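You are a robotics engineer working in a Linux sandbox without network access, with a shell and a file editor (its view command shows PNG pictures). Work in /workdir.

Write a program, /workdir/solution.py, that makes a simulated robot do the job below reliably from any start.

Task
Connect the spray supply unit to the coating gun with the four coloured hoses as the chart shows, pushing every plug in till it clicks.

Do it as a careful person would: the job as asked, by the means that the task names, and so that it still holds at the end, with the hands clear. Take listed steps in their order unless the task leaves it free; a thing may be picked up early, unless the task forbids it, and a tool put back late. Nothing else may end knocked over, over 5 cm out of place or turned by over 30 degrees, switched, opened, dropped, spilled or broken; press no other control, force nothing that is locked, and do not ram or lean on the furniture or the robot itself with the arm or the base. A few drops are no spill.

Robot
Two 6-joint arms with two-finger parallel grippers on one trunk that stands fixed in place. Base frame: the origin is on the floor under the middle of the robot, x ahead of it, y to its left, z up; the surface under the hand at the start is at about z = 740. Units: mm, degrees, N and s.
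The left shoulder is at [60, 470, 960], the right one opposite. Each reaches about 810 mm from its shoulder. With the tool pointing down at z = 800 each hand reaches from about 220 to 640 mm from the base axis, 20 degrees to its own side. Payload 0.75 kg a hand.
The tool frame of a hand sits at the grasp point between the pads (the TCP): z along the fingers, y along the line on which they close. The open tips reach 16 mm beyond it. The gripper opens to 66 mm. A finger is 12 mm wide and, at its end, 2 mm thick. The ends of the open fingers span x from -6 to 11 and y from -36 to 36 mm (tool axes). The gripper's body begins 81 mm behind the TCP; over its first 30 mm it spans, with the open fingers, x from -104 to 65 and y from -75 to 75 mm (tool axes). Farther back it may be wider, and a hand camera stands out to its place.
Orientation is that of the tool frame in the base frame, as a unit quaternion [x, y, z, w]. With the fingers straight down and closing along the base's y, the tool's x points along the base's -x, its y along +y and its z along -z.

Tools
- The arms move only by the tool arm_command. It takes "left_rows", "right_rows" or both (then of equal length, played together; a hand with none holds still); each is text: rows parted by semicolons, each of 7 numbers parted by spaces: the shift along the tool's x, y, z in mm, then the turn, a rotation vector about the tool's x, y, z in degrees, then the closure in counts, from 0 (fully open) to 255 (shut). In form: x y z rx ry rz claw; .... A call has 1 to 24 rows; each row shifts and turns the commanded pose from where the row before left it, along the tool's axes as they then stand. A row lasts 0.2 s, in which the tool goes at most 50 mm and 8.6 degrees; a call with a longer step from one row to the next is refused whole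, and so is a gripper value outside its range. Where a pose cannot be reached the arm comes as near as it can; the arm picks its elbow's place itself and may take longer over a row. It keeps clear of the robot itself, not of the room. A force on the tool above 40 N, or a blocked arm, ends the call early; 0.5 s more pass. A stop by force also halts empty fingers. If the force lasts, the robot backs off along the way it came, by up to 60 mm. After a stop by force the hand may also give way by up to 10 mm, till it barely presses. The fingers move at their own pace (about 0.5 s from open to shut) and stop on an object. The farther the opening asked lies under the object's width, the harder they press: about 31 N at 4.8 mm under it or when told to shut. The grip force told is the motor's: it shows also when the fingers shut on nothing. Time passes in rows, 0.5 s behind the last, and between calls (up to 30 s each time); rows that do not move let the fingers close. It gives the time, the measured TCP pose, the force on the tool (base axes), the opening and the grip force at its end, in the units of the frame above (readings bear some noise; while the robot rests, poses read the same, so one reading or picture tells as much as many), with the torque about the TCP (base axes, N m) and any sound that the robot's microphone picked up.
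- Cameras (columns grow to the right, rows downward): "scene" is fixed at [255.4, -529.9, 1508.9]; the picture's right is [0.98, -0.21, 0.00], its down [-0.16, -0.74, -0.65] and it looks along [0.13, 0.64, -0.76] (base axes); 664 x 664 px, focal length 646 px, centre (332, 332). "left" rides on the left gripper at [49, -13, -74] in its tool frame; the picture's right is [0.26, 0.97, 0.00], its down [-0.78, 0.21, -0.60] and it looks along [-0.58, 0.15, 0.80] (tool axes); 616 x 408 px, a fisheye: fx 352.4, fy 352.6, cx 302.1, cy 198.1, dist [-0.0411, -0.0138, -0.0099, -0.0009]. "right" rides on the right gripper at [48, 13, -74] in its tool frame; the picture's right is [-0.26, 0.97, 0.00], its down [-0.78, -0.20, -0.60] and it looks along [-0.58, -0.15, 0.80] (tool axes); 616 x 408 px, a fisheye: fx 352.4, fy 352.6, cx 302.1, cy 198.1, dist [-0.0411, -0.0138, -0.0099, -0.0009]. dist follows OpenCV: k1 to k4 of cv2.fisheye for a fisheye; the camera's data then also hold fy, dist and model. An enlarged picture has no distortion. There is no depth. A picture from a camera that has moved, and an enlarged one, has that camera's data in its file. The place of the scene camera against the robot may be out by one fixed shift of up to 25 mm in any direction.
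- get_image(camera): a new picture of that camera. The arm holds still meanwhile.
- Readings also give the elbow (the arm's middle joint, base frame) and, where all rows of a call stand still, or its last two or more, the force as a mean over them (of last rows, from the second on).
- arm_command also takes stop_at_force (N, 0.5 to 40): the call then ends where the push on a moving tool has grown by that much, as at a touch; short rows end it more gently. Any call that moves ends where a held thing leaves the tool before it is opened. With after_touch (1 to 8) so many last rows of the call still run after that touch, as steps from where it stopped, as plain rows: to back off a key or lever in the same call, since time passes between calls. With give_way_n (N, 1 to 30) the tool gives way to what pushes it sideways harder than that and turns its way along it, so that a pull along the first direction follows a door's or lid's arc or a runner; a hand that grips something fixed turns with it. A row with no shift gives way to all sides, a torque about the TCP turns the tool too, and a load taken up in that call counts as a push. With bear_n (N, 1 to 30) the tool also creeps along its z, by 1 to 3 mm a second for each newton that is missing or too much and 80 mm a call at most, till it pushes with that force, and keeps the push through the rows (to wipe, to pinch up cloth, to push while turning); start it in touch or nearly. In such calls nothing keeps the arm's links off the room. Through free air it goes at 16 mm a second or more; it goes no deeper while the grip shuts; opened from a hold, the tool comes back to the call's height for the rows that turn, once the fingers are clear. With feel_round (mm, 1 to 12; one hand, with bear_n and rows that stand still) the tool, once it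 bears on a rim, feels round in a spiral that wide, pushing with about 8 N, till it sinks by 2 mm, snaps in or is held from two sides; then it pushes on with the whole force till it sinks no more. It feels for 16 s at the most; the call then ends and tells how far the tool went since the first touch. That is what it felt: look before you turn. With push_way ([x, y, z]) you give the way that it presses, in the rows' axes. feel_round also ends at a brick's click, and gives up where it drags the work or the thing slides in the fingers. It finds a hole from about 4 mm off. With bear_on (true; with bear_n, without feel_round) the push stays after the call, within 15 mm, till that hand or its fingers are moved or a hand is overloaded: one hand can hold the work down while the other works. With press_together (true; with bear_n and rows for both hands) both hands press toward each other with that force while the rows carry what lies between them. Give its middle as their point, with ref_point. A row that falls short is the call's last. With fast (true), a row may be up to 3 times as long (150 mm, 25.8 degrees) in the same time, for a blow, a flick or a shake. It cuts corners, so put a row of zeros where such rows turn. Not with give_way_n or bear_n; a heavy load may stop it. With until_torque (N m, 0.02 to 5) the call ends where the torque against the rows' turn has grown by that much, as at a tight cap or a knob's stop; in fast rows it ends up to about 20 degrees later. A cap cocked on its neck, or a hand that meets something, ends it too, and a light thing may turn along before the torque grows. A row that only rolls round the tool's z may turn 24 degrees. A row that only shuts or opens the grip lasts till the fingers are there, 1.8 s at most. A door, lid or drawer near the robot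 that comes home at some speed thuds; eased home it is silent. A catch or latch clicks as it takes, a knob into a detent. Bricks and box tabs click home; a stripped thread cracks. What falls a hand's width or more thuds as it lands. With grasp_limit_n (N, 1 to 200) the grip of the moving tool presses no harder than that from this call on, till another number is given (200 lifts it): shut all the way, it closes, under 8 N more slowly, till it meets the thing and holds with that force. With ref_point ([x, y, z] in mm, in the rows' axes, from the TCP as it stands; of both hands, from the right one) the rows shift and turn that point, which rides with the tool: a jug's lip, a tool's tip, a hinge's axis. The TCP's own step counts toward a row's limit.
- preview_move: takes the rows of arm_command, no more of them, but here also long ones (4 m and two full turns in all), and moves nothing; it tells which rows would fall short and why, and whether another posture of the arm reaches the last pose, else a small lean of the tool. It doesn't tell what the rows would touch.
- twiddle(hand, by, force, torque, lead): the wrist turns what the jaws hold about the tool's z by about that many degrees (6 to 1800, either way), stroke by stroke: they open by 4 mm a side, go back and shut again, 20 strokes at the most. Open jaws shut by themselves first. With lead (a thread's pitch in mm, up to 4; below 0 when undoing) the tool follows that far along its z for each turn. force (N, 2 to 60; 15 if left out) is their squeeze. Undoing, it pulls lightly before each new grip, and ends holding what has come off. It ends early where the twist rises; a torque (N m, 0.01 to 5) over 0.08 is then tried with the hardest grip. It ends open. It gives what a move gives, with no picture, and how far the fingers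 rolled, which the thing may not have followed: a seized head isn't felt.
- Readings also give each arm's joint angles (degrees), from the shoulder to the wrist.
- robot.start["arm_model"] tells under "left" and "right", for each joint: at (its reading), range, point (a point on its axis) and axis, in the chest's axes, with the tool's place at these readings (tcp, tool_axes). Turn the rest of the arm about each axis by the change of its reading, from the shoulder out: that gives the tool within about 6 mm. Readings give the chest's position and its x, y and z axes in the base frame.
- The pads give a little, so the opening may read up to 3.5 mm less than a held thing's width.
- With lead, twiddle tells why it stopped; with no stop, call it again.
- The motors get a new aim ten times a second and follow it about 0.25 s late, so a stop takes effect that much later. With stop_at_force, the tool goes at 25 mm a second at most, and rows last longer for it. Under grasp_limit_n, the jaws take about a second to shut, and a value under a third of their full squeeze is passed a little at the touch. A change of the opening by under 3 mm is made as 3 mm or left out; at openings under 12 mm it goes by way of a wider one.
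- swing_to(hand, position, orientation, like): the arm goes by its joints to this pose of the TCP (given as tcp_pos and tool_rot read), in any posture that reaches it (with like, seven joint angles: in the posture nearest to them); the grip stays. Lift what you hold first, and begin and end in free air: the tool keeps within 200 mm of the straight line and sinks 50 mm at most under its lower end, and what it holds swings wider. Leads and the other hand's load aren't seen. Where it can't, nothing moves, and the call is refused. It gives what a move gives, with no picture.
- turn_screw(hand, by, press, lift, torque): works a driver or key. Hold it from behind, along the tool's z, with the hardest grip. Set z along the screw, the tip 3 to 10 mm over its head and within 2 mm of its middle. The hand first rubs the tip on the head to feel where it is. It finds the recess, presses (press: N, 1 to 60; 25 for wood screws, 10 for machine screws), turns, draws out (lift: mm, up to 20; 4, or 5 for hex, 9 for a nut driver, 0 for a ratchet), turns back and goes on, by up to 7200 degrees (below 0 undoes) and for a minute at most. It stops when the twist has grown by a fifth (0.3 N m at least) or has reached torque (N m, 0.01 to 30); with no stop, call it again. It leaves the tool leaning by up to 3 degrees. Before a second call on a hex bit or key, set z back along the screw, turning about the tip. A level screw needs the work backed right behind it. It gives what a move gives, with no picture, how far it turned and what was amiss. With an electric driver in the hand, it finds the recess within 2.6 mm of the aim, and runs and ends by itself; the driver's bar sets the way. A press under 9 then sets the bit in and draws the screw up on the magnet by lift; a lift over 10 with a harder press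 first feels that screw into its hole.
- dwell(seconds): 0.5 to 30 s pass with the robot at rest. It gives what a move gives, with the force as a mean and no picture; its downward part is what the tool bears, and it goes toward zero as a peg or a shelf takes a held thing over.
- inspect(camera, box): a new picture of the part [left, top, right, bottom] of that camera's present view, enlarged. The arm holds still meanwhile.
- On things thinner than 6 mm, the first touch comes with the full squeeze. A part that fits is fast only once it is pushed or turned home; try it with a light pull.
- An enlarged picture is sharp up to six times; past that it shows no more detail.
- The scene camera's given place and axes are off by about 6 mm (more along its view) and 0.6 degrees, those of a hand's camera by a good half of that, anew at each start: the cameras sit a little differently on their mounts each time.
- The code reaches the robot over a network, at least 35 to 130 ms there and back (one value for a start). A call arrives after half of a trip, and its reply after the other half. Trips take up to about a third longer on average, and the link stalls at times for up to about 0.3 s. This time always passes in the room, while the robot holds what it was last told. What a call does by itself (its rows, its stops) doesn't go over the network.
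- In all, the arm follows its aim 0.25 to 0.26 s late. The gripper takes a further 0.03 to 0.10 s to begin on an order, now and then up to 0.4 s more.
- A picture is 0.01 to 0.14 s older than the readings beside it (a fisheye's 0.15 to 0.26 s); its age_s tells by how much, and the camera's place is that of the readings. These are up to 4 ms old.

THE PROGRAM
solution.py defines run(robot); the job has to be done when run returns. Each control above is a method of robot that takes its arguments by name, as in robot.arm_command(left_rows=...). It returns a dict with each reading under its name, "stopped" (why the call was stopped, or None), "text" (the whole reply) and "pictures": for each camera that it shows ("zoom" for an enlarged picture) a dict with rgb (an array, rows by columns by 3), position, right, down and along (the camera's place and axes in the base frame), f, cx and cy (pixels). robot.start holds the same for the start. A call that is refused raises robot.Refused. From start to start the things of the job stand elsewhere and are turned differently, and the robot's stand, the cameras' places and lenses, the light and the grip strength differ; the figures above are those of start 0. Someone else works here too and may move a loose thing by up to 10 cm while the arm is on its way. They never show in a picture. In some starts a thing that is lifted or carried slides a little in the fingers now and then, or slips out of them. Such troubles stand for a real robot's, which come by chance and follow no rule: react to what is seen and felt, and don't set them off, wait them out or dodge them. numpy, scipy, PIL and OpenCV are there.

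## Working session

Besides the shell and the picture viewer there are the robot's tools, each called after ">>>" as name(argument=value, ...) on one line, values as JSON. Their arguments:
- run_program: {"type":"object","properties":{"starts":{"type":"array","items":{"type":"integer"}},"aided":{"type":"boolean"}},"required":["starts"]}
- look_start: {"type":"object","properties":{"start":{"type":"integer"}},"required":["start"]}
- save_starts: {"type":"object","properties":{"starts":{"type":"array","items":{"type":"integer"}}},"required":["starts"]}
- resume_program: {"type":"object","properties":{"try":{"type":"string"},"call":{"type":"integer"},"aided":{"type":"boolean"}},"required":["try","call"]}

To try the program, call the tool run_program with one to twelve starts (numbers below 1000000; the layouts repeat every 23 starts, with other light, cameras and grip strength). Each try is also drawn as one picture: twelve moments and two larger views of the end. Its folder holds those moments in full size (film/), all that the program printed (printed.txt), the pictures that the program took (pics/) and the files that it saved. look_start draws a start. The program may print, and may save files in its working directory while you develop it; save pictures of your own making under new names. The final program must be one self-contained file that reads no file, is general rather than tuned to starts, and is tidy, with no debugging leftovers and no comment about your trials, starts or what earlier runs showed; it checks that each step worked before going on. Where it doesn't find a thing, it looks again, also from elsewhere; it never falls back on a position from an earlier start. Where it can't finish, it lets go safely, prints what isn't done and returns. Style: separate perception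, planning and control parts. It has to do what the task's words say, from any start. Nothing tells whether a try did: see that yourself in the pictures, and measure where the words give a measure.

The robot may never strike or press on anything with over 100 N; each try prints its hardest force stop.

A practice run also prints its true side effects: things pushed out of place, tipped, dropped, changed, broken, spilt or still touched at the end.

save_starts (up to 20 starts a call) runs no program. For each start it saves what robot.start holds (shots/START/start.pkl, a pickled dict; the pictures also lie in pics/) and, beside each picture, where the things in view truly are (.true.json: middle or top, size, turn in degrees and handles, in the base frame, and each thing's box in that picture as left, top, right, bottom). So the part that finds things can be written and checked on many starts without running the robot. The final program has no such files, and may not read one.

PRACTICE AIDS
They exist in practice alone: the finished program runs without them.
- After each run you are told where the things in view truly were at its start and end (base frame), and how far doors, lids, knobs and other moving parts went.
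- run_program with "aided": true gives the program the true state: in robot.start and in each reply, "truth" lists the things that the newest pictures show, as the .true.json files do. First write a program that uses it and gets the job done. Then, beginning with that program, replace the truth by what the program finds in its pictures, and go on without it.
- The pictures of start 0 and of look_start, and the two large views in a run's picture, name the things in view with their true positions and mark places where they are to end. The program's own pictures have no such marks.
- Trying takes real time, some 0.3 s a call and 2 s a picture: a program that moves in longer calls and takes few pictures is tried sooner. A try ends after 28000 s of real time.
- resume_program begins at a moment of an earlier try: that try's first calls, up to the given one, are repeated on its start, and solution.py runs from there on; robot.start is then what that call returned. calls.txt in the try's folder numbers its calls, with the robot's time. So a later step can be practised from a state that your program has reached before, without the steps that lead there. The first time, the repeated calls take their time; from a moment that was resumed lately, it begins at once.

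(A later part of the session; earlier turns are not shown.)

```bash
cd /workdir; cat parts/00_head.py parts/10_vision.py
```

```text
"""Connects the spray supply unit to the coating gun with four hoses, as the chart shows.

The file has three parts. Perception finds sockets, plugs and the chart in the pictures of the hand
cameras. Planning chooses hands, grasps and paths. Control moves the arms and checks every step.
Lengths are in mm and angles in degrees.
"""
import copy
import itertools
import re
from contextlib import suppress
from dataclasses import dataclass, field, replace
from functools import cached_property

import cv2
import numpy as np
from scipy.optimize import least_squares, linear_sum_assignment
from scipy.spatial.transform import Rotation

# The bench and the two units. The units face the robot; each has a row of four sockets.
TABLE = 740.0
SOCKET_Z = TABLE + 50.5
SOCKET_PITCH = 46.0
RING_RADIUS = {'supply': 10.3, 'gun': 10.12}  # the ring's dark rim shows only on the light face
UNIT_HALF_WIDTH = 107.0
UNIT_DEPTH = 110.0
UNIT_HEIGHT = {'supply': 110.0, 'gun': 90.0}
UNIT_TOP_LOAD = {'supply': (12.0, 125.0), 'gun': (15.0, 135.0)}  # gauges, gun: set back by, height

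# A plug, in its own frame: the origin is the middle of the hexagon, x points to the tip.
HEX_RADIUS = 8.5
HEX_HALF = 12.8
PLUG_HALF = 23.0
FERRULE_END = 4.25
SEAT = 10.8  # from the middle of a plug that is home to the front of the socket's ring
HOSE_LENGTH = 470.0
COLOURS = ('blue', 'yellow', 'red', 'white')

# The gripper, in the tool frame.
TIP_Z = 16.0
TIP_X = (-1.3, 9.0)
FULL_OPENING = 66.0

X_AXIS, Y_AXIS, Z_AXIS = np.eye(3)


def unit_vector(v):
    return v / np.maximum(np.linalg.norm(v, axis=-1, keepdims=True), 1e-9)


def turn(vector):
    return Rotation.from_rotvec(vector, degrees=True).as_matrix()


def turn_of(matrix):
    return Rotation.from_matrix(matrix).as_rotvec(degrees=True)


def grid(*axes):
    return np.stack(np.meshgrid(*axes, indexing='ij'), -1).reshape(-1, len(axes)).astype(float)


@dataclass(frozen=True, eq=False)
class Pose:
    """A place and an orientation, or a stack of them."""
    p: np.ndarray
    R: np.ndarray = field(default_factory=lambda: np.eye(3))

    def __matmul__(self, other):
        return Pose(self.p + other.p @ self.R.T, self.R @ other.R)

    def inverse(self):
        return Pose(-self.p @ self.R, self.R.T)

    def place(self, points):
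        return points @ np.swapaxes(self.R, -1, -2) + (self.p if self.p.ndim == 1 else self.p[:, None])

    def local(self, points):
        return (points - self.p) @ self.R

    def shifted(self, by):
        return Pose(self.p + by, self.R)

    def varied(self, change):
        """The pose after a shift, then a yaw, pitch and roll, all in its own axes."""
        change = np.asarray(change, float)
        return self @ Pose(change[..., :3], Rotation.from_euler('ZYX', change[..., 3:], degrees=True).as_matrix())

    @property
    def heading(self):
        return np.degrees(np.arctan2(self.R[1, 0], self.R[0, 0]))

    @property
    def tilt(self):
        return np.degrees(np.arcsin(self.R[2, 0]))


@dataclass(frozen=True, eq=False)
class Box:
    """A block whose sides lie along the base axes."""
    low: np.ndarray
    high: np.ndarray

    def distance(self, points):
        gap = np.maximum(self.low - points, points - self.high)
        return np.linalg.norm(np.maximum(gap, 0), axis=-1) + np.minimum(gap.max(-1), 0)

    def planes(self, margin=0.0):
        return np.vstack([np.eye(3), -np.eye(3)]), np.r_[self.high, -self.low] + margin


# ======================================================================================================
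# Perception
# ======================================================================================================

def ramp(value, low, high):
    return np.clip((value - low) / (high - low), 0, 1)


def sample(image, pixels):
    """The image's values at these pixels, which may come in an array of any shape."""
    flat = pixels.reshape(-1, 2).astype(np.float32)
    padded = np.resize(flat, (len(flat) // 1000 + 1, 1000, 2)) if len(flat) else np.zeros((1, 1, 2), np.float32)
    values = cv2.remap(image, padded, None, cv2.INTER_LINEAR, borderMode=cv2.BORDER_REPLICATE)
    return values.reshape(-1, *image.shape[2:])[:len(flat)].reshape(pixels.shape[:-1] + image.shape[2:])


def hidden_by(planes, eye, points):
    """Whether the line from the eye to each point passes through the convex body inside the planes."""
    normals, offsets = planes
    room = offsets - normals @ eye
    rate = (points - eye) @ normals.T
    at = room / np.where(np.abs(rate) < 1e-9, 1e-9, rate)
    return np.where(rate < 0, at, 0).max(-1).clip(0) < np.where(rate >= 0, at, 1).min(-1).clip(None, 1)


def finger_planes(opening, side, margin):
    """One finger as a wedge, in the tool frame; side is +1 or -1."""
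    normals = np.array([[0, 0, 1], [0, -side, -0.105], [0, side, 0.46], [-1, 0, 0.39], [1, 0, 0.34], [0, 0, -1]])
    at_tip = np.array([0, -opening / 2, opening / 2 + 2, -TIP_X[0], TIP_X[1], TIP_Z + 62])
    return normals, at_tip + normals[:, 2] * TIP_Z + margin


class View:
    """A picture of a hand camera, with the poses of that camera and of its hand."""

    def __init__(self, picture, hand, mount, opening, joints=None):
        self.picture, self.hand, self.mount, self.opening, self.joints = picture, hand, mount, opening, joints
        self.rgb = picture['rgb']
        self.camera = hand @ mount
        self.eye = self.camera.p
        self.focal = np.array([picture['f'], picture.get('fy', picture['f'])])
        self.centre = np.array([picture['cx'], picture['cy']])
        self.bend = np.r_[picture['dist'][::-1], 1] if picture.get('model') == 'fisheye' else None

    def from_hand(self, hand):
        return View(self.picture, hand, self.mount, self.opening, self.joints)

    def project(self, points):
        local = self.camera.local(points)
        if self.bend is None:
            return local[..., :2] / np.maximum(local[..., 2:], 1) * self.focal + self.centre
        angle = np.minimum(np.arctan2(np.hypot(local[..., :1], local[..., 1:2]), local[..., 2:]), 1.3)
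        return unit_vector(local[..., :2]) * angle * np.polyval(self.bend, angle ** 2) * self.focal + self.centre

    def ray(self, pixels):
        flat = (np.asarray(pixels, float) - self.centre) / self.focal
        angle = radius = np.linalg.norm(flat, axis=-1, keepdims=True)
        if self.bend is None:
            angle = np.arctan(radius)
        else:
            for _ in range(8):
                angle = np.minimum(radius / np.polyval(self.bend, angle ** 2), 1.3)
        return np.concatenate([unit_vector(flat) * np.sin(angle), np.cos(angle)], -1) @ self.camera.R.T

    def at_height(self, pixels, z):
        ray = self.ray(pixels)
        return self.eye + ray * (z - self.eye[2]) / np.minimum(ray[..., 2:], -1e-3)

    def scale(self, point):
        """Pixels to a millimetre at the point."""
        return self.focal[0] / np.linalg.norm(point - self.eye)

    def shows(self, points, boxes=(), margin=1.0):
        """Whether each point is in the picture, and not behind a finger or one of the boxes."""
        pixels = self.project(points)
        seen = ((pixels > 2) & (pixels < np.array(self.rgb.shape[1::-1]) - 3)).all(-1)
        for side in (1, -1):
            seen &= ~hidden_by(finger_planes(self.opening, side, margin), self.mount.p, self.hand.local(points))
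        for box in boxes:
            seen &= ~hidden_by(box.planes(), self.eye, points)
        return seen

    @cached_property
    def tone(self):
        return cv2.GaussianBlur(np.sqrt(self.rgb.astype(np.float32) / 255 + 0.02), (0, 0), 1.0)

    @cached_property
    def goldness(self):
        red, green, blue = cv2.split(cv2.GaussianBlur(self.rgb.astype(np.float32), (0, 0), 0.7))
        return (np.minimum(red, green) - blue) / (green + 20)

    @cached_property
    def colours(self):
        """For each hose colour, how much each pixel looks like it, from 0 to 1. Brass counts as yellow."""
        red, green, blue = cv2.split(cv2.GaussianBlur(self.rgb.astype(np.float32), (0, 0), 0.7))
        darkest = np.minimum(np.minimum(red, green), blue)
        glare = ramp(darkest, 105, 130)
        yellower, redder = np.minimum(red, green) - blue, red - np.maximum(green, blue)
        maps = {'yellow': np.maximum(ramp(self.goldness, 0.2, 0.42), glare * ramp(yellower, 30, 48))
                * ramp(green / (red + 1), 0.45, 0.6),
                'red': np.maximum(ramp(redder / (red + 20), 0.25, 0.42), glare * ramp(redder, 17, 30)),
                'blue': np.maximum(ramp((blue - np.maximum(green, 1.25 * red)) / (blue + 20), 0.1, 0.25),
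                                   glare * ramp(blue - red, 15, 27) * ramp(blue - green, 5, 15))}
        tint = 1 - darkest / (np.maximum(np.maximum(red, green), blue) + 1)
        size = int(np.clip(36 * self.focal[0] / (self.eye[2] - TABLE), 15, 401))
        ground = cv2.morphologyEx(darkest, cv2.MORPH_OPEN, np.ones((size, size), np.uint8))
        ground = np.maximum(ground, 0.75 * np.median(darkest[green > 1.12 * red + 3].tolist() or [80]))
        maps['white'] = (ramp(darkest / ground, 1.15, 1.45) * ramp(tint, 0.24, 0.15) * ramp(green / (red + 1), 1.2, 1.1)
                         * (1 - np.maximum(maps['red'], maps['blue'])))
        return maps


# ----- Fitting outlines to the edges in a picture

def line(start, end, count):
    """Points along a straight edge, clear of its ends, with their tangents."""
    start, end = np.asarray(start, float), np.asarray(end, float)
    along = np.linspace(0.1, 0.9, count)[:, None]
    return np.hstack([start + along * (end - start), np.tile(unit_vector(end - start), (count, 1))])


def arc(centre, radius, first, second, angles):
    """Points along a circle, with their tangents."""
    cos, sin = np.cos(np.radians(angles))[:, None], np.sin(np.radians(angles))[:, None]
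    return np.hstack([centre + radius * (cos * first + sin * second), cos * second - sin * first])


def projected_outline(view, pose, outline):
    pixels = view.project(pose.place(outline[:, :3]))
    along = unit_vector(view.project(pose.place(outline[:, :3] + 0.1 * outline[:, 3:])) - pixels)
    return pixels, along[..., ::-1] * [-1, 1]


def nearest_edges(image, pixels, normals, reach, faint):
    """How far along each normal the likeliest edge lies, in pixels, and its strength from 0 to 1."""
    steps = np.arange(-reach - 2, reach + 2.01, 0.5)
    tangents = normals[:, None, ::-1] * [1, -1]
    rows = pixels[:, None] + normals[:, None] * steps[:, None]
    values = sum(sample(image, rows + side * tangents) for side in (-2, 0, 2)) / 3
    rise = np.linalg.norm(values[:, 6:] - values[:, :-6], axis=2)
    offsets = (steps[6:] + steps[:-6])[1:-1] / 2
    before, here, after = rise[:, :-2], rise[:, 1:-1], rise[:, 2:]
    strength = ((here >= before) & (here >= after)) * here ** 2 / (here ** 2 + faint ** 2)
    best = np.arange(len(pixels)), (strength * np.exp(-(offsets / reach) ** 2)).argmax(1)
    bend = np.minimum(before[best] - 2 * here[best] + after[best], -1e-6)
    return offsets[best[1]] + np.clip(0.25 * (before[best] - after[best]) / bend, -0.5, 0.5), strength[best]


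def fit_outline(view, outline_at, prior, spread, change, reaches, faint=0.035):
    """Moves an outline onto the picture's edges.

    The pose is the prior after a change (see Pose.varied) whose parts are expected within spread.
    outline_at(pose) gives the edges that can be seen; reaches tells how far to look in each round, in mm.
    An edge with the contrast faint counts half. Returns the pose and the share of the outline that lies on edges.
    """
    change, spread = np.array(change, float), np.array(spread, float)
    scale = view.scale(prior.p)
    support = 0.0
    for reach in np.maximum(np.array(reaches) * scale, 1.5):
        outline = outline_at(prior.varied(change))
        if len(outline) < 12:
            return prior, 0.0
        pixels, normals = projected_outline(view, prior.varied(change), outline)
        offsets, strength = nearest_edges(view.tone, pixels, normals, reach, faint)
        targets = pixels + normals * offsets[:, None]
        noise = max(reach / 4, 0.5)
        for _ in range(4):
            trials = prior.varied(change + np.vstack([np.zeros(6), 0.01 * np.eye(6)]))
            misses = ((view.project(trials.place(outline[:, :3])) - targets) * normals).sum(-1) / noise
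            slopes = (misses[1:] - misses[0]) / 0.01
            weights = 0.5 * strength / (1 + misses[0] ** 2)
            change -= np.linalg.solve((slopes * weights) @ slopes.T + np.diag(spread ** -2),
                                      (slopes * weights) @ misses[0] + change / spread ** 2)
        support = np.mean(strength * np.exp(-(misses[0] * noise / max(0.15 * scale, 1.0)) ** 2))
    return prior.varied(change), support


# ----- The camera's place on the hand

def fingertip_outline(opening, side):
    """The edges of the fingertips that the camera sees; it sits on the side -side of the tool's y."""
    (front, back), half = TIP_X, opening / 2
    edges = [line((back, side * half, TIP_Z), (back + 6.3, side * half, TIP_Z - 20), 10),
             line((back, -side * (half + 1), TIP_Z), (back + 4.4, -side * (half + 2.4), TIP_Z - 14), 10)]
    for y in (half, -half):
        edges += [line((back, y, TIP_Z), (front, y, TIP_Z), 8),
                  line((front, y, TIP_Z), (front - 2.8, y, TIP_Z - 14), 10)]
    return np.vstack(edges)


def measure_mount(views):
    """The camera's true pose in the tool frame, from where the open fingertips show in the views."""
    mount = views[0].mount
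    outline = fingertip_outline(views[0].opening, -np.sign(mount.p[1]))
    own = [View(view.picture, Pose(np.zeros(3)), mount, view.opening) for view in views]
    shifts = grid(*[np.arange(-9, 9.1, 0.75)] * 3)
    normals = projected_outline(own[0], own[0].hand, outline)[1]
    pixels = own[0].project(outline[:, :3] + shifts[:, None])
    score = 0
    for view in own:
        rise = np.linalg.norm(sample(view.tone, pixels + 2 * normals) - sample(view.tone, pixels - 2 * normals), axis=-1)
        score = score + (rise / (rise + 0.05)).mean(1)
    start = np.r_[shifts[score.argmax()], 0, 0, 0]
    fits = [fit_outline(view, lambda pose: outline, view.hand, [4, 4, 4, 0.01, 0.01, 0.01], start, [1, 0.7, 0.5])
            for view in own]
    best = max(support for _, support in fits)
    return mount.shifted(-np.median([pose.p for pose, support in fits if support > 0.8 * best], axis=0))


# ----- Sockets

def nothing(points):
    return np.zeros(points.shape[:-1], bool)


def find_rings(view, centre, half_size, hidden=nothing):
    """The brass rings of the sockets, as points in the upright plane through centre, the clearest first."""
    ys, zs = (np.arange(-half, half + 0.1) for half in half_size)
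    points = centre + grid([0], ys, zs).reshape(len(ys), len(zs), 3)
    seen = view.shows(points) & ~hidden(points)
    pixels = view.project(points)
    gold, light = sample(view.goldness, pixels).clip(0, 0.6), sample(view.tone[..., 0], pixels)
    radius = np.hypot(*np.mgrid[-18:19, -18:19])

    def mean(image, inner, outer):
        kernel = ((radius >= inner) & (radius <= outer)).astype(np.float32)
        share, total = (cv2.filter2D(part.astype(np.float32), -1, kernel / kernel.sum(), borderType=cv2.BORDER_CONSTANT)
                        for part in (seen, image * seen))
        return total / np.maximum(share, 1e-3), share

    (hole, hole_seen), (ring, ring_seen) = mean(light, 0, 2.3), mean(light, 5.5, 9)
    score = (mean(gold, 5.5, 9)[0] - mean(gold, 14, 17)[0]) * (0.4 + ramp(hole / (ring + 0.01), 1, 0.5)) * (hole < 0.97 * ring)
    score = (score * (hole_seen > 0.5) * (ring_seen > 0.5)).astype(np.float32)
    peaks = (score > 0.11) & (score == cv2.dilate(score, np.ones((25, 25), np.uint8)))
    return points[peaks][np.argsort(-score[peaks])]


def fit_ring(view, guess, radius, spread, hidden=nothing):
    """The middle of a socket's ring, ranged by its size, and how well the ring's outline fits."""
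    circle = arc(np.zeros(3), radius, Y_AXIS, Z_AXIS, np.arange(0, 360, 3.0))

    def outline_at(pose):
        points = pose.place(circle[:, :3])
        return circle[view.shows(points) & ~hidden(points)]

    pose, support = fit_outline(view, outline_at, Pose(guess), [*spread, 1, 1, 0.1], np.zeros(6),
                                [2, 1.4, 1, 0.7, 0.6], faint=0.15)
    return pose.p, support


# ----- Plugs

def lying(place, heading):
    return Pose(np.array(place, float), turn([0, 0, heading]))


def round_plug(plug, margin):
    """The corners of a block round the plug."""
    return plug.place(grid([-1, 1], [-1, 1], [-1, 1]) * (np.array([PLUG_HALF, HEX_RADIUS, 0]) + margin * np.array([1, 1, 0.5])))


def behind_plug(view, plug):
    """A test for whether the plug hides points from the view."""
    half = np.array([PLUG_HALF - 4, HEX_RADIUS, HEX_RADIUS])
    planes = Box(-half - 8 * X_AXIS, half - 5 * X_AXIS).planes(0.7)
    return lambda points: hidden_by(planes, plug.local(view.eye), plug.local(points))


def plug_match(view, colour, poses, boxes=()):
    """How well the picture's colours fit a plug in each of a stack of poses, from about 0 to 1."""
    axis, sight = poses.R[:, :, 0], unit_vector(poses.p - view.eye)
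    side = np.cross(axis, sight)
    sin = np.linalg.norm(side, axis=1, keepdims=True).clip(0.25)
    side, bulge = side / sin, np.sqrt(1 - sin ** 2) / sin
    from_behind = (axis * sight).sum(1, keepdims=True) > 0

    def seen_as(name, along, across):
        along = np.broadcast_to(along, (len(axis), np.shape(along)[-1]))
        points = (poses.p[:, None, None] + along[:, :, None, None] * axis[:, None, None]
                  + np.array(across)[:, None] * side[:, None, None]).reshape(len(axis), -1, 3)
        seen = view.shows(points, boxes, margin=0.5)
        values = sample(view.colours[name], view.project(points))
        return ((values * seen).sum(1) + 0.3) / (seen.sum(1) + 0.6), seen.mean(1)

    front = HEX_HALF + 6.5 * bulge
    rear = np.where(from_behind, -HEX_HALF + 7.5 * bulge, -HEX_HALF - 6.5 * bulge)
    body, shown = seen_as(colour, rear + 2 + np.linspace(0, 1, 6) * (front - rear - 4), [-5.5, -2.5, 0, 2.5, 5.5])
    beside = seen_as(colour, np.linspace(-9, 11, 5), [-11.5, -10, 10, 11.5])[0]
    ahead = seen_as(colour, front + np.array([2.5, 5]) / sin, [-6, -4.5, 4.5, 6])[0]
    neck = seen_as(colour, np.minimum(rear, -HEX_HALF - 5 * bulge) - [5, 8], [-8.5, -7.5, 7.5, 8.5])[0]
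    ferrule = seen_as('yellow', np.minimum(rear, -HEX_HALF + 3 * bulge) - [2.5, 4.5, 6.5], [-2.5, 0, 2.5])[0]
    hose = seen_as(colour, np.array([-27, -31, -35]), [-2, 0, 2])[0]
    return (body * (0.4 + 0.4 * ferrule + 0.2 * hose) - 0.4 * beside - 0.3 * ahead - 0.1 * neck) * ramp(shown, 0.3, 0.7)


def best_match(view, colour, prior, spread, boxes=(), rounds=5):
    """Narrows a random search round the prior. Returns the best change (see Pose.varied) and its match."""
    rng = np.random.default_rng(0)
    spread = np.array(spread, float)
    middle, width = np.zeros(6), spread
    for _ in range(rounds):
        changes = middle + width * rng.standard_normal((300, 6))
        scores = plug_match(view, colour, prior.varied(changes), boxes) - 0.01 * ((changes / spread) ** 2).sum(1)
        elite = changes[np.argsort(-scores)[:25]]
        middle, width = elite.mean(0), elite.std(0) + 0.08 * spread
    return middle, plug_match(view, colour, prior.varied(middle[None]), boxes)[0]


def find_plugs(view, colour, boxes, area=lambda places: True):
    """The plugs of this colour that lie on the table in the area, roughly: (pose, match), the clearest first."""
    thickness = cv2.distanceTransform((view.colours[colour] > 0.5).astype(np.uint8), cv2.DIST_L2, 5)
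    thickness = cv2.GaussianBlur(thickness, (0, 0), 1.5)
    pixels = np.argwhere((thickness > 2) & (thickness == cv2.dilate(thickness, np.ones((7, 7), np.uint8))))
    places = view.at_height(pixels[:, ::-1], TABLE + HEX_RADIUS)
    ranges = np.linalg.norm(places - view.eye, axis=1)
    radii = thickness[tuple(pixels.T)] * ranges / view.focal[0]
    likely = (radii > 4.6) & (radii < 15) & (ranges < 2 * (view.eye[2] - TABLE) + 60)
    likely &= view.shows(places, boxes) & area(places)
    starts = grid([-4, 0, 4], [-4, 0, 4], [0], np.arange(0, 360, 15), [0], [0])
    found, tried = [], []
    for place in places[likely][np.argsort(-radii[likely])]:
        if len(tried) == 10 or any(np.linalg.norm(place - other) < 12 for other in tried):
            continue
        tried.append(place)
        scores = plug_match(view, colour, Pose(place).varied(starts), boxes)
        if scores.max() > 0.3:
            prior = Pose(place).varied(starts[scores.argmax()])
            change, match = best_match(view, colour, prior, [4, 3, 0.5, 10, 1, 0.1], boxes, rounds=4)
            found.append((prior.varied(change), match))
    found.sort(key=lambda plug: -plug[1])
    return [(pose, match) for k, (pose, match) in enumerate(found)
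            if match > 0.55 and all(np.linalg.norm(pose.p - other.p) > 25 for other, _ in found[:k])]


def plug_outline(view, pose):
    """The edges of the hexagon and of the ferrule's end that the view shows."""
    eye = pose.local(view.eye)
    angles = np.radians(np.arange(0, 360, 60))
    corners = HEX_RADIUS * np.c_[0 * angles, np.sin(angles), np.cos(angles)]
    middles = (corners + np.roll(corners, -1, 0)) / 2
    facing = ((eye - middles) * middles).sum(1) > 0
    half = HEX_HALF * X_AXIS
    edges = []
    for k, corner in enumerate(corners):
        if facing[k] or facing[k - 1]:
            edges.append(line(corner - half, corner + half, 12))
        if facing[k]:
            edges += [line(corner + end, corners[(k + 1) % 6] + end, 7) for end in (half, -half)]
    up = unit_vector(eye * [0, 1, 1])
    edges.append(arc(-(PLUG_HALF - 0.4) * X_AXIS, FERRULE_END, up, np.cross(X_AXIS, up), np.linspace(-70, 70, 10)))
    edges = np.vstack(edges)
    return edges[view.shows(pose.place(edges[:, :3]), margin=0.4)]


def fit_plug(view, colour, prior, spread, boxes=()):
    """The exact pose of a plug near the prior, how well its edges fit and how well its colours do."""
    spread = np.r_[spread, 1e3]
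    rough = best_match(view, colour, prior, np.r_[spread[:5], 0.1], boxes)[0]
    fits = []
    for start, roll in itertools.product((rough[:5], np.zeros(5)), (0, 15, 30, 45)):
        pose, support = fit_outline(view, lambda at: plug_outline(view, at), prior, spread, np.r_[start, roll],
                                    [2.5, 2, 1.4, 1, 0.6, 0.4])
        fits.append((pose, support, plug_match(view, colour, pose.varied(np.zeros((1, 6))), boxes)[0]))
    return max(fits, key=lambda fit: fit[1] + 0.5 * fit[2])
```

```bash
cd /workdir; cat parts/12_bench.py parts/20_plan.py
```

```text
def clutter(view, colour, plug, boxes):
    """What else lies round a plug: points on the tops of the other hoses and plugs."""
    steps = np.arange(-64, 64.1, 1.0)
    level = lying([*plug.p[:2], plug.p[2] - 3], plug.heading)
    local = grid(steps, steps, [0]).reshape(len(steps), len(steps), 3)
    points = level.place(local)
    body = Box(np.array([-PLUG_HALF, -HEX_RADIUS, -HEX_RADIUS]), np.array([PLUG_HALF, HEX_RADIUS, HEX_RADIUS]))
    seen = view.shows(points, boxes) & ~hidden_by(body.planes(1.0), plug.local(view.eye), plug.local(points))
    own_hose = (local[..., 0] < -15) & (np.abs(local[..., 1]) < 3 - 0.2 * local[..., 0])
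    pixels = view.project(points)
    found = []
    for name, image in view.colours.items():
        covered = (sample(image, pixels) > 0.6) & seen & ~(own_hose & (name == colour))
        inside = cv2.distanceTransform(covered.astype(np.uint8), cv2.DIST_L2, 3)
        thick = cv2.dilate((inside > 6).astype(np.uint8), np.ones((9, 9), np.uint8))
        top = np.where(thick, np.minimum(6 + 2 * inside, 15), np.minimum(3 + 2 * inside, 7)) - 4.5
        found.append((points + top[..., None] * Z_AXIS)[::2, ::2][inside[::2, ::2] > 1.2])
    return np.vstack(found)


def socket_row(view, unit):
    """The longest row of the unit's sockets in the view, from left to right. The supply unit has the light face."""
    found = []
    for ahead in (140, 175, 220, 275, 340):
        rings = find_rings(view, np.array([view.eye[0] + ahead, view.eye[1], SOCKET_Z]), (300, 80))
        found += [ring for ring in view.at_height(view.project(rings), SOCKET_Z)
                  if 0.8 < (ring[0] - view.eye[0]) / ahead < 1.25 and all(np.linalg.norm(ring - other) > 15 for other in found)]
    rings = []
    for ring in sorted(found, key=lambda point: -point[1]):
        light, beside = (np.median(sample(view.tone[..., 1], view.project(ring + grid([0], ys, [-2, 0, 2]))))
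                         for ys in ([-7, 7], [-20, 20]))
        if (beside > 0.88 * light) == (unit == 'supply'):
            rings.append(ring)
    rows = []
    for ring in rings:
        row = next((row for row in rows if abs(row[-1][1] - ring[1] - SOCKET_PITCH) < 6
                    and abs(row[-1][0] - ring[0]) < 11), None)
        if row is None:
            rows.append([ring])
        else:
            row.append(ring)
    return np.array(max(rows, key=len, default=[]))


def known_rings(view, sockets):
    """Which of a row of sockets the view shows, and where."""
    rings = find_rings(view, sockets.mean(0), (115, 45))[:6]
    if not len(rings):
        return [], []
    offsets = (rings[:, None] - sockets).reshape(-1, 3)
    gaps = np.linalg.norm(rings[:, None] - sockets - offsets[:, None, None], axis=-1)
    best = gaps[np.argmax((gaps < 6).sum((1, 2)) - np.linalg.norm(offsets, axis=1) / 40)]
    indices = np.flatnonzero(best.min(0) < 6)
    return indices, rings[best.argmin(0)[indices]]


def sharpened(view, rings, unit):
    """The rings' places after a fit of their outlines, where that fits."""
    fits = [fit_ring(view, ring, RING_RADIUS[unit], [6, 6, 6]) for ring in rings]
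    return np.array([place if support > 0.4 else ring for ring, (place, support) in zip(rings, fits)])


class Bench:
    """Where the two units stand, and how each arm truly lies against its readings."""
    ERRORS = np.array([1.2, 0.8, 1.2, 3.5, 2, 2.5, 1.5, 1.5, 2, 0.35, 0.35, 0.35])  # see Chain.corrected

    def __init__(self, start):
        self.middles = {}
        self.chains = {side: Chain(start, side) for side in ('left', 'right')}
        self.sightings = []

    def socket(self, unit, index):
        return np.array([*self.middles[unit], SOCKET_Z]) + np.multiply.outer(1.5 - index, SOCKET_PITCH * Y_AXIS)

    def boxes(self):
        boxes = []
        for unit, (x, y) in self.middles.items():
            for set_back, height in ((0, UNIT_HEIGHT[unit]), UNIT_TOP_LOAD[unit]):
                boxes.append(Box(np.array([x + set_back, y - UNIT_HALF_WIDTH + set_back, TABLE - 50]),
                                 np.array([x + UNIT_DEPTH, y + UNIT_HALF_WIDTH - set_back, TABLE + height])))
        return boxes

    def add_rings(self, side, view, unit, indices, rings):
        """Takes in some of a unit's rings as a hand saw them (all of them the first time), and fits everything anew."""
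        self.middles.setdefault(unit, rings.mean(0)[:2])
        self.sightings.append((side, view, unit, np.array(indices), view.project(rings)))
        units, given = list(self.middles), [chain.given for chain in self.chains.values()]
        count = 2 * len(self.ERRORS)

        def misses(values):
            errors = values[:count].reshape(2, -1) * self.ERRORS
            self.chains = {chain.side: chain.corrected(error) for chain, error in zip(given, errors)}
            self.middles = dict(zip(units, values[count:].reshape(-1, 2)))
            parts = [values[:count]]
            for seen_by, seen, name, sockets, pixels in self.sightings:
                moved = seen.from_hand(self.chains[seen_by].forward(seen.joints)[0])
                miss = moved.project(self.socket(name, sockets)) - pixels
                parts += [(miss - miss.mean(0)).ravel() / 0.5, miss.mean(0) / 0.9]
            return np.concatenate(parts)

        first = np.r_[np.zeros(count), np.ravel([self.middles[name] for name in units])]
        rough = least_squares(misses, first).x
        misses(least_squares(misses, rough, loss='soft_l1', f_scale=2.0).x)


# ======================================================================================================
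# Planning
# ======================================================================================================

def tool_axes(yaw, pitch, roll=0.0):
    """The tool's orientation. At yaw 0 a held plug points ahead; pitch leans the fingertips that way."""
    angles = np.stack(np.broadcast_arrays(yaw, roll, np.negative(pitch)), -1)
    return Rotation.from_euler('ZXY', angles, degrees=True).as_matrix() * [-1, 1, -1]


def body_room(hands):
    """How far the hand stays from where the robot would stop it to spare its own stand."""
    stand = Box(np.array([-400, -700, 0.0]), np.array([125, 700, 810.0]))
    return (stand.distance(hands.place(np.array([[-16, 0, -117.0], [-12, 0, -39]]))) - [128, 95]).min(-1)


class Chain:
    """The joints of one arm."""
    MOVING = [0, 1, 3, 4, 5, 6]
    MARGIN = np.array([8, 5, 8, 8, 8, 4])
    LONGEST_REACH = 580.0  # from the shoulder to the wrist; farther out, friction swamps the force reading
    SHORTEST_REACH = 205.0
    HAND_LENGTH = 200.0

    def __init__(self, start, side):
        model = start['arm_model'][side]
        chest = Pose(np.array(start['chest position'], float), np.array(start['chest axes'], float).T)
        self.side = side
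        self.outward = 1 if side == 'left' else -1
        self.rest = np.array(model['at'], float)[self.MOVING]
        self.limits = np.array(model['range'], float)[self.MOVING]
        self.points = chest.place(np.array(model['point'], float)[self.MOVING])
        self.axes = unit_vector(np.array(model['axis'], float)[self.MOVING] @ chest.R.T)
        self.tool = chest @ Pose(np.array(model['tcp'], float),
                                 Rotation.from_matrix(np.transpose(model['tool_axes'])).as_matrix())
        self.shoulder = np.array([60, self.outward * 470, 960.0])
        self.limits[4, 0] = 7  # a straight wrist has no hold on the tool's way
        self.given = self

    def corrected(self, errors):
        """The chain as it truly is: errors holds those of the six joints' zeros, and the tool's shift and turn."""
        true = copy.copy(self.given)
        true.rest = self.given.rest - errors[:6]
        true.tool = self.given.tool @ Pose(errors[6:9], turn(errors[9:]))
        return true

    def forward(self, joints):
        """The tool's pose, and how it changes with each joint."""
        link, axes, points = Pose(np.zeros(3)), [], []
        for axis, point, angle in zip(self.axes, self.points, np.radians(joints - self.rest)):
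            axes.append(link.R @ axis)
            points.append(link.place(point))
            swing = cv2.Rodrigues(axis * angle)[0]
            link = link @ Pose(point - swing @ point, swing)
        tool = link @ self.tool
        return tool, np.hstack([np.cross(axes, tool.p - np.array(points)), self.HAND_LENGTH * np.array(axes)]).T

    def solve(self, pose, joints):
        """The joint angles for a pose, nearest to the given ones, and by how much they miss it."""
        for _ in range(25):
            tool, slopes = self.forward(joints)
            error = np.r_[pose.p - tool.p, self.HAND_LENGTH * cv2.Rodrigues(pose.R @ tool.R.T)[0].ravel()]
            miss = np.linalg.norm(error)
            if miss < 0.01:
                break
            step = slopes.T @ np.linalg.solve(slopes @ slopes.T + min(4 * miss, 400) * np.eye(6), error)
            joints = joints + np.degrees(step) * min(1, 0.3 / np.abs(step).max())
        return joints, miss

    def angles(self, pose):
        """Yaw, pitch and roll of the tool, with the yaw in the range that this wrist can turn through."""
        yaw, roll, pitch = Rotation.from_matrix(pose.R * [-1, 1, -1]).as_euler('ZXY', degrees=True)
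        lowest = -180 - 40 * self.outward
        return np.array([(yaw - lowest) % 360 + lowest, -pitch, roll])

    def between(self, start, end, stride):
        """Poses from start to end, at most a stride and 7 degrees apart."""
        first, last = self.angles(start), self.angles(end)
        count = int(max(np.linalg.norm(end.p - start.p) / stride, np.abs(last - first).sum() / 7)) + 1
        return [Pose(start.p + (end.p - start.p) * part, tool_axes(*(first + (last - first) * part)))
                for part in np.arange(1, count + 1) / count]

    def stretch(self, pose):
        return np.linalg.norm(pose.p - self.HAND_LENGTH * pose.R[..., 2] - self.shoulder, axis=-1)

    def strain(self, hands):
        """A cost for poses near the ends of the arm's range."""
        stretch = self.stretch(hands)
        return (0.04 * np.clip(stretch - 525, 0, None) + 0.1 * np.clip(30 - body_room(hands), 0, None)
                + 100 * ((stretch > self.LONGEST_REACH - 5) | (stretch < self.SHORTEST_REACH) | (body_room(hands) < 3)))

    def reaches(self, pose):
        if not self.SHORTEST_REACH < self.stretch(pose) < self.LONGEST_REACH:
            return False
        joints = self.rest
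        for waypoint in self.between(self.tool, pose, 1e3)[::-6][::-1]:
            joints, miss = self.solve(waypoint, joints)
        return (miss < 1 and body_room(self.given.forward(joints)[0]) > 12
                and np.all((joints > self.limits[:, 0] + self.MARGIN) & (joints < self.limits[:, 1] - self.MARGIN)))


def hand_points(opening):
    """Points on the fingers, the rail, the camera and the motor, in the tool frame."""
    parts = [grid([-26, 0, 26], np.linspace(-76, 76, 17), [-72, -102]),
             grid([-45, -70, -95, -120], [-30, 0, 30], [-90, -140]),
             grid([45, 68], [-28, 0, 28], [-68, -100]),
             grid([-42, 42], [-42, 42], [-130, -165, -200])]
    for height in (0, 4, 9, 16, 24, 34, 44, 54, 64, 74):
        rise = min(height, 64)
        outer = opening / 2 + 2 + min(0.44 * height, 25)
        parts.append(grid(np.linspace(TIP_X[0] - 1 - 0.38 * rise, TIP_X[1] + 1 + 0.34 * rise, 3),
                          [-outer, -opening / 2, opening / 2, outer], [TIP_Z - height]))
    return np.vstack(parts)


def clearance(hands, opening, boxes):
    """How far the hand stays from the boxes, in each of a stack of poses. Errors grow from the tips up."""
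    points = hand_points(opening)
    doubt = 0.03 * (TIP_Z - points[:, 2])
    placed = hands.place(points)
    return np.min([np.full(len(placed), 100.0)] + [(box.distance(placed) - doubt).min(-1) for box in boxes], axis=0)


def stacked(poses):
    return Pose(np.array([pose.p for pose in poses]), np.array([pose.R for pose in poses]))


def backed(hand, by):
    return hand.shifted(-by * hand.R[:, 2])


def viewpoint(chain, mount, target, distance, ways, boxes):
    """The first pose of these (yaw, pitch) that the arm reaches, with the target between the fingers; or None."""
    for yaw, pitch in ways:
        axes = tool_axes(yaw, pitch)
        hand = Pose(target - axes @ mount.place(distance * Z_AXIS), axes)
        if hand.p[2] > TABLE + 70 and clearance(stacked([hand]), FULL_OPENING, boxes) > 20 and chain.reaches(hand):
            return hand
    return None


def inward(chain, pitch, yaws=(0, 15, 30, 45, 60)):
    """Ways to look at something from the front, turning ever more to the other arm's side."""
    return [(-yaw * chain.outward, pitch + lean) for yaw in yaws for lean in (0, 12, -12, 24)]


def downward(heading):
    """Ways to look down at something, the steepest first, turned as near as may be to the heading."""
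    return sorted(itertools.product(range(-120, 121, 30), (-10, 2, 14, 26)),
                  key=lambda way: way[1] + 0.1 * abs(way[0] - heading))


def route(chain, start, goal, opening, boxes):
    """Waypoints from start to goal: straight if they are close, otherwise up, over and down."""
    wanted = min(12, clearance(stacked([start, goal]), opening, boxes).min() - 1)
    near = np.linalg.norm(goal.p - start.p) < 60 and np.abs(chain.angles(goal) - chain.angles(start)).max() < 30
    for height in [0] * int(near) + [TABLE + 100, TABLE + 130, TABLE + 160]:
        ends = [end.shifted(-unit_vector(end.R[:, 2] - Z_AXIS) * 1.03 * max(height - end.p[2], 0)) for end in (start, goal)]
        stops = [start, *ends, goal]
        path = [pose for a, b in zip(stops, stops[1:]) for pose in chain.between(a, b, 12)]
        if clearance(stacked(path), opening, boxes).min() >= wanted:
            break
    return [stop for stop, last in zip(stops[1:], stops) if stop is goal or np.linalg.norm(stop.p - last.p) > 1]


def seated(socket):
    """The pose of a plug that is home in the socket."""
    return Pose(socket - SEAT * X_AXIS)


def plug_box(socket):
    return Box(socket - [SEAT + PLUG_HALF, HEX_RADIUS, HEX_RADIUS], socket + [0, HEX_RADIUS, HEX_RADIUS])


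@dataclass(frozen=True)
class Grasp:
    """A way to take a lying plug: by its hexagon, or by its hose right behind the ferrule."""
    skew: float
    pitch: float
    roll: float
    along: float
    opening: float

    @property
    def on_hose(self):
        return self.along < -PLUG_HALF

    @property
    def width(self):
        return 8.0 if self.on_hose else 18.0

    @cached_property
    def hand(self):
        """The hand's pose in the plug's frame as the fingers meet it, with their tips just over the table."""
        axes = tool_axes(self.skew, self.pitch, self.roll)
        pad = np.array([np.mean(TIP_X), 0, TIP_Z])
        corners = grid(TIP_X, [-self.width / 2 - 1, self.width / 2 + 1], [TIP_Z]) - pad
        depth = ((corners @ axes.T)[:, 2].min() + 7.8) / -axes[2, 2]
        return Pose(self.along * X_AXIS - axes @ (pad - depth * Z_AXIS), axes)

    @cached_property
    def depth(self):
        return TIP_Z - self.hand.local(self.along * X_AXIS)[2]

    @property
    def rise(self):
        """How much farther back a rolled hand has to stay while its fingers are open."""
        return (self.opening - self.width) / 2 * np.tan(np.radians(abs(self.roll)))


def either_way(*values):
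    return sorted({sign * value for value in values for sign in (1, -1)})


USUAL_GRASP = Grasp(0, 26, 0, -3, 28)
PLUGGING_GRASPS = [Grasp(*values) for values in itertools.product(
    either_way(0, 10, 20), (22, 15, 30, 38), either_way(0, 10, 18), (-3, -7, 2), (28, 22))]
SHIFTING_GRASPS = [Grasp(*values) for values in itertools.chain(
    itertools.product((0, 15, -15, 180), either_way(0, 15), either_way(0, 15, 25), either_way(0, 7), (26, 22)),
    itertools.product((0, 15, -15, 180), either_way(0, 15), either_way(0, 20, 30, 38), (-31,), (15,)))]


def grasp_costs(grasps, plug, obstacles, boxes):
    """The hand's pose for each grasp, and a cost that grows with the risk of missing or of touching something."""
    level = lying(plug.p, plug.heading)
    hands = level @ stacked([backed(grasp.hand, grasp.rise) for grasp in grasps])
    costs = np.array([abs(grasp.skew) % 180 * (0.3 if grasp.opening < 25 else 0.12) + 0.08 * abs(grasp.roll)
                      + 2 * max((3 if grasp.on_hose else 5.5) - grasp.depth, 0) ** 2 + (grasp.opening < 25) + 2 * (grasp.skew == 180)
                      + 3 * grasp.on_hose for grasp in grasps])
    openings = np.array([grasp.opening for grasp in grasps])
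    for opening in set(openings):
        some = openings == opening
        chosen = Pose(hands.p[some], hands.R[some])
        room = clearance(chosen, opening, boxes)
        costs[some] += 0.25 * np.clip(7 - room, 0, None) ** 2
        local = np.einsum('gpi,gij->gpj', obstacles - chosen.p[:, None], chosen.R)
        local[..., 1] = np.abs(local[..., 1])
        normals, offsets = (np.delete(part, 1, 0) for part in finger_planes(opening, 1, 1.0))
        costs[some] += 0.5 * (offsets - local @ normals.T).min(-1, initial=3).clip(0).sum(1)
    return hands, costs


def plugging_pose(grip, socket, roll, short=0.0):
    """The hand's pose that holds the plug in the socket, or so much short of it; grip is the hand in the plug's frame.

    The plug's tip dips a little, since the push will raise it.
    """
    return Pose(socket - short * X_AXIS, turn([0, 2, 0])) @ Pose(-SEAT * X_AXIS, turn([roll, 0, 0])) @ grip


def best_roll(chain, grip, socket, boxes):
    """The roll about the plug's axis that suits the arm best for plugging, and its cost."""
    upright = -chain.angles(grip)[2]
    leans = np.arange(-40, 41, 5.0)
    hands = stacked([plugging_pose(grip, socket, upright + lean) for lean in leans])
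    costs = 0.0015 * leans ** 2 + 1.3 * chain.strain(hands) + 0.25 * np.clip(5 - clearance(hands, 24, boxes), 0, None) ** 2
    return upright + leans[costs.argmin()], costs.min()


@dataclass(frozen=True, eq=False)
class Plan:
    side: str
    grasp: Grasp
    hand: Pose
    cost: float
    plugs_in: bool


def cheapest(chain, grasps, hands, costs, plugs_in):
    costs = costs + chain.strain(hands)
    return [Plan(chain.side, grasps[k], Pose(hands.p[k], hands.R[k]), costs[k], plugs_in)
            for k in np.argsort(costs)[:150] if costs[k] < 80]


def plugging_plans(chain, plug, obstacles, socket, boxes):
    """Grasps with which this arm might take the plug and push it into the socket."""
    hands, costs = grasp_costs(PLUGGING_GRASPS, plug, obstacles, boxes)
    plugging = {}
    for k, grasp in enumerate(PLUGGING_GRASPS):
        key = grasp.pitch, grasp.along
        if key not in plugging:
            held = replace(grasp, skew=0, pitch=grasp.pitch - plug.tilt, roll=0)
            plugging[key] = (best_roll(chain, held.hand, socket, boxes)[1] + 0.06 * abs(held.pitch - 22)
                             + 0.15 * abs(held.along + 3))
        costs[k] += plugging[key]
    return cheapest(chain, PLUGGING_GRASPS, hands, costs, True)


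def shifting_plans(chain, plug, obstacles, boxes):
    """Grasps with which this arm might move the plug to a better place."""
    hands, costs = grasp_costs(SHIFTING_GRASPS, plug, obstacles, boxes)
    costs += [0.05 * abs(grasp.pitch) + 0.1 * abs(grasp.along) * (not grasp.on_hose) for grasp in SHIFTING_GRASPS]
    return cheapest(chain, SHIFTING_GRASPS, hands, costs, False)


def plan_spot(chains, carrier, plug, grasp, overview, socket, boxes):
    """A clear place that the carrier reaches with the plug, and from which an arm can plug it in; or None."""
    places = grid(socket[0] - np.arange(70, 200, 15), plug.p[1] + np.arange(-200, 201, 20), [TABLE + HEX_RADIUS])
    footprint = grid(np.arange(-30, 31, 4), np.arange(-24, 25, 4), [-3]) @ turn([0, 0, plug.heading]).T
    points = places[:, None] + footprint
    covered = np.max([sample(image, overview.project(points)) for image in overview.colours.values()], axis=0)
    costs = (60 * np.where(overview.shows(points), covered, 0.08).mean(1) + 0.015 * np.linalg.norm(places - plug.p, axis=1)
             + 0.1 * np.clip(np.abs(places[:, 1] - socket[1]) - max(abs(plug.p[1] - socket[1]), 100), 0, None))
    spots = [lying(place, plug.heading) for place in places]
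    hands, next_hands = (stacked([spot @ each.hand for spot in spots]) for each in (grasp, USUAL_GRASP))
    costs += carrier.strain(hands) + 100 * (clearance(hands, grasp.opening, boxes) < 10)
    pluggers = [chain for chain in chains if best_roll(chain, USUAL_GRASP.hand, socket, [])[1] < 50]
    costs += np.min([chain.strain(next_hands) for chain in pluggers or chains], axis=0).clip(0, 20)
    costs += 0.3 * np.clip(15 - clearance(next_hands, USUAL_GRASP.opening, boxes), 0, None)
    for k in np.argsort(costs)[:80]:
        hand = spots[k] @ grasp.hand
        if costs[k] < 100 and carrier.reaches(hand) and carrier.reaches(backed(hand, 70)):
            return spots[k]
    return None
```

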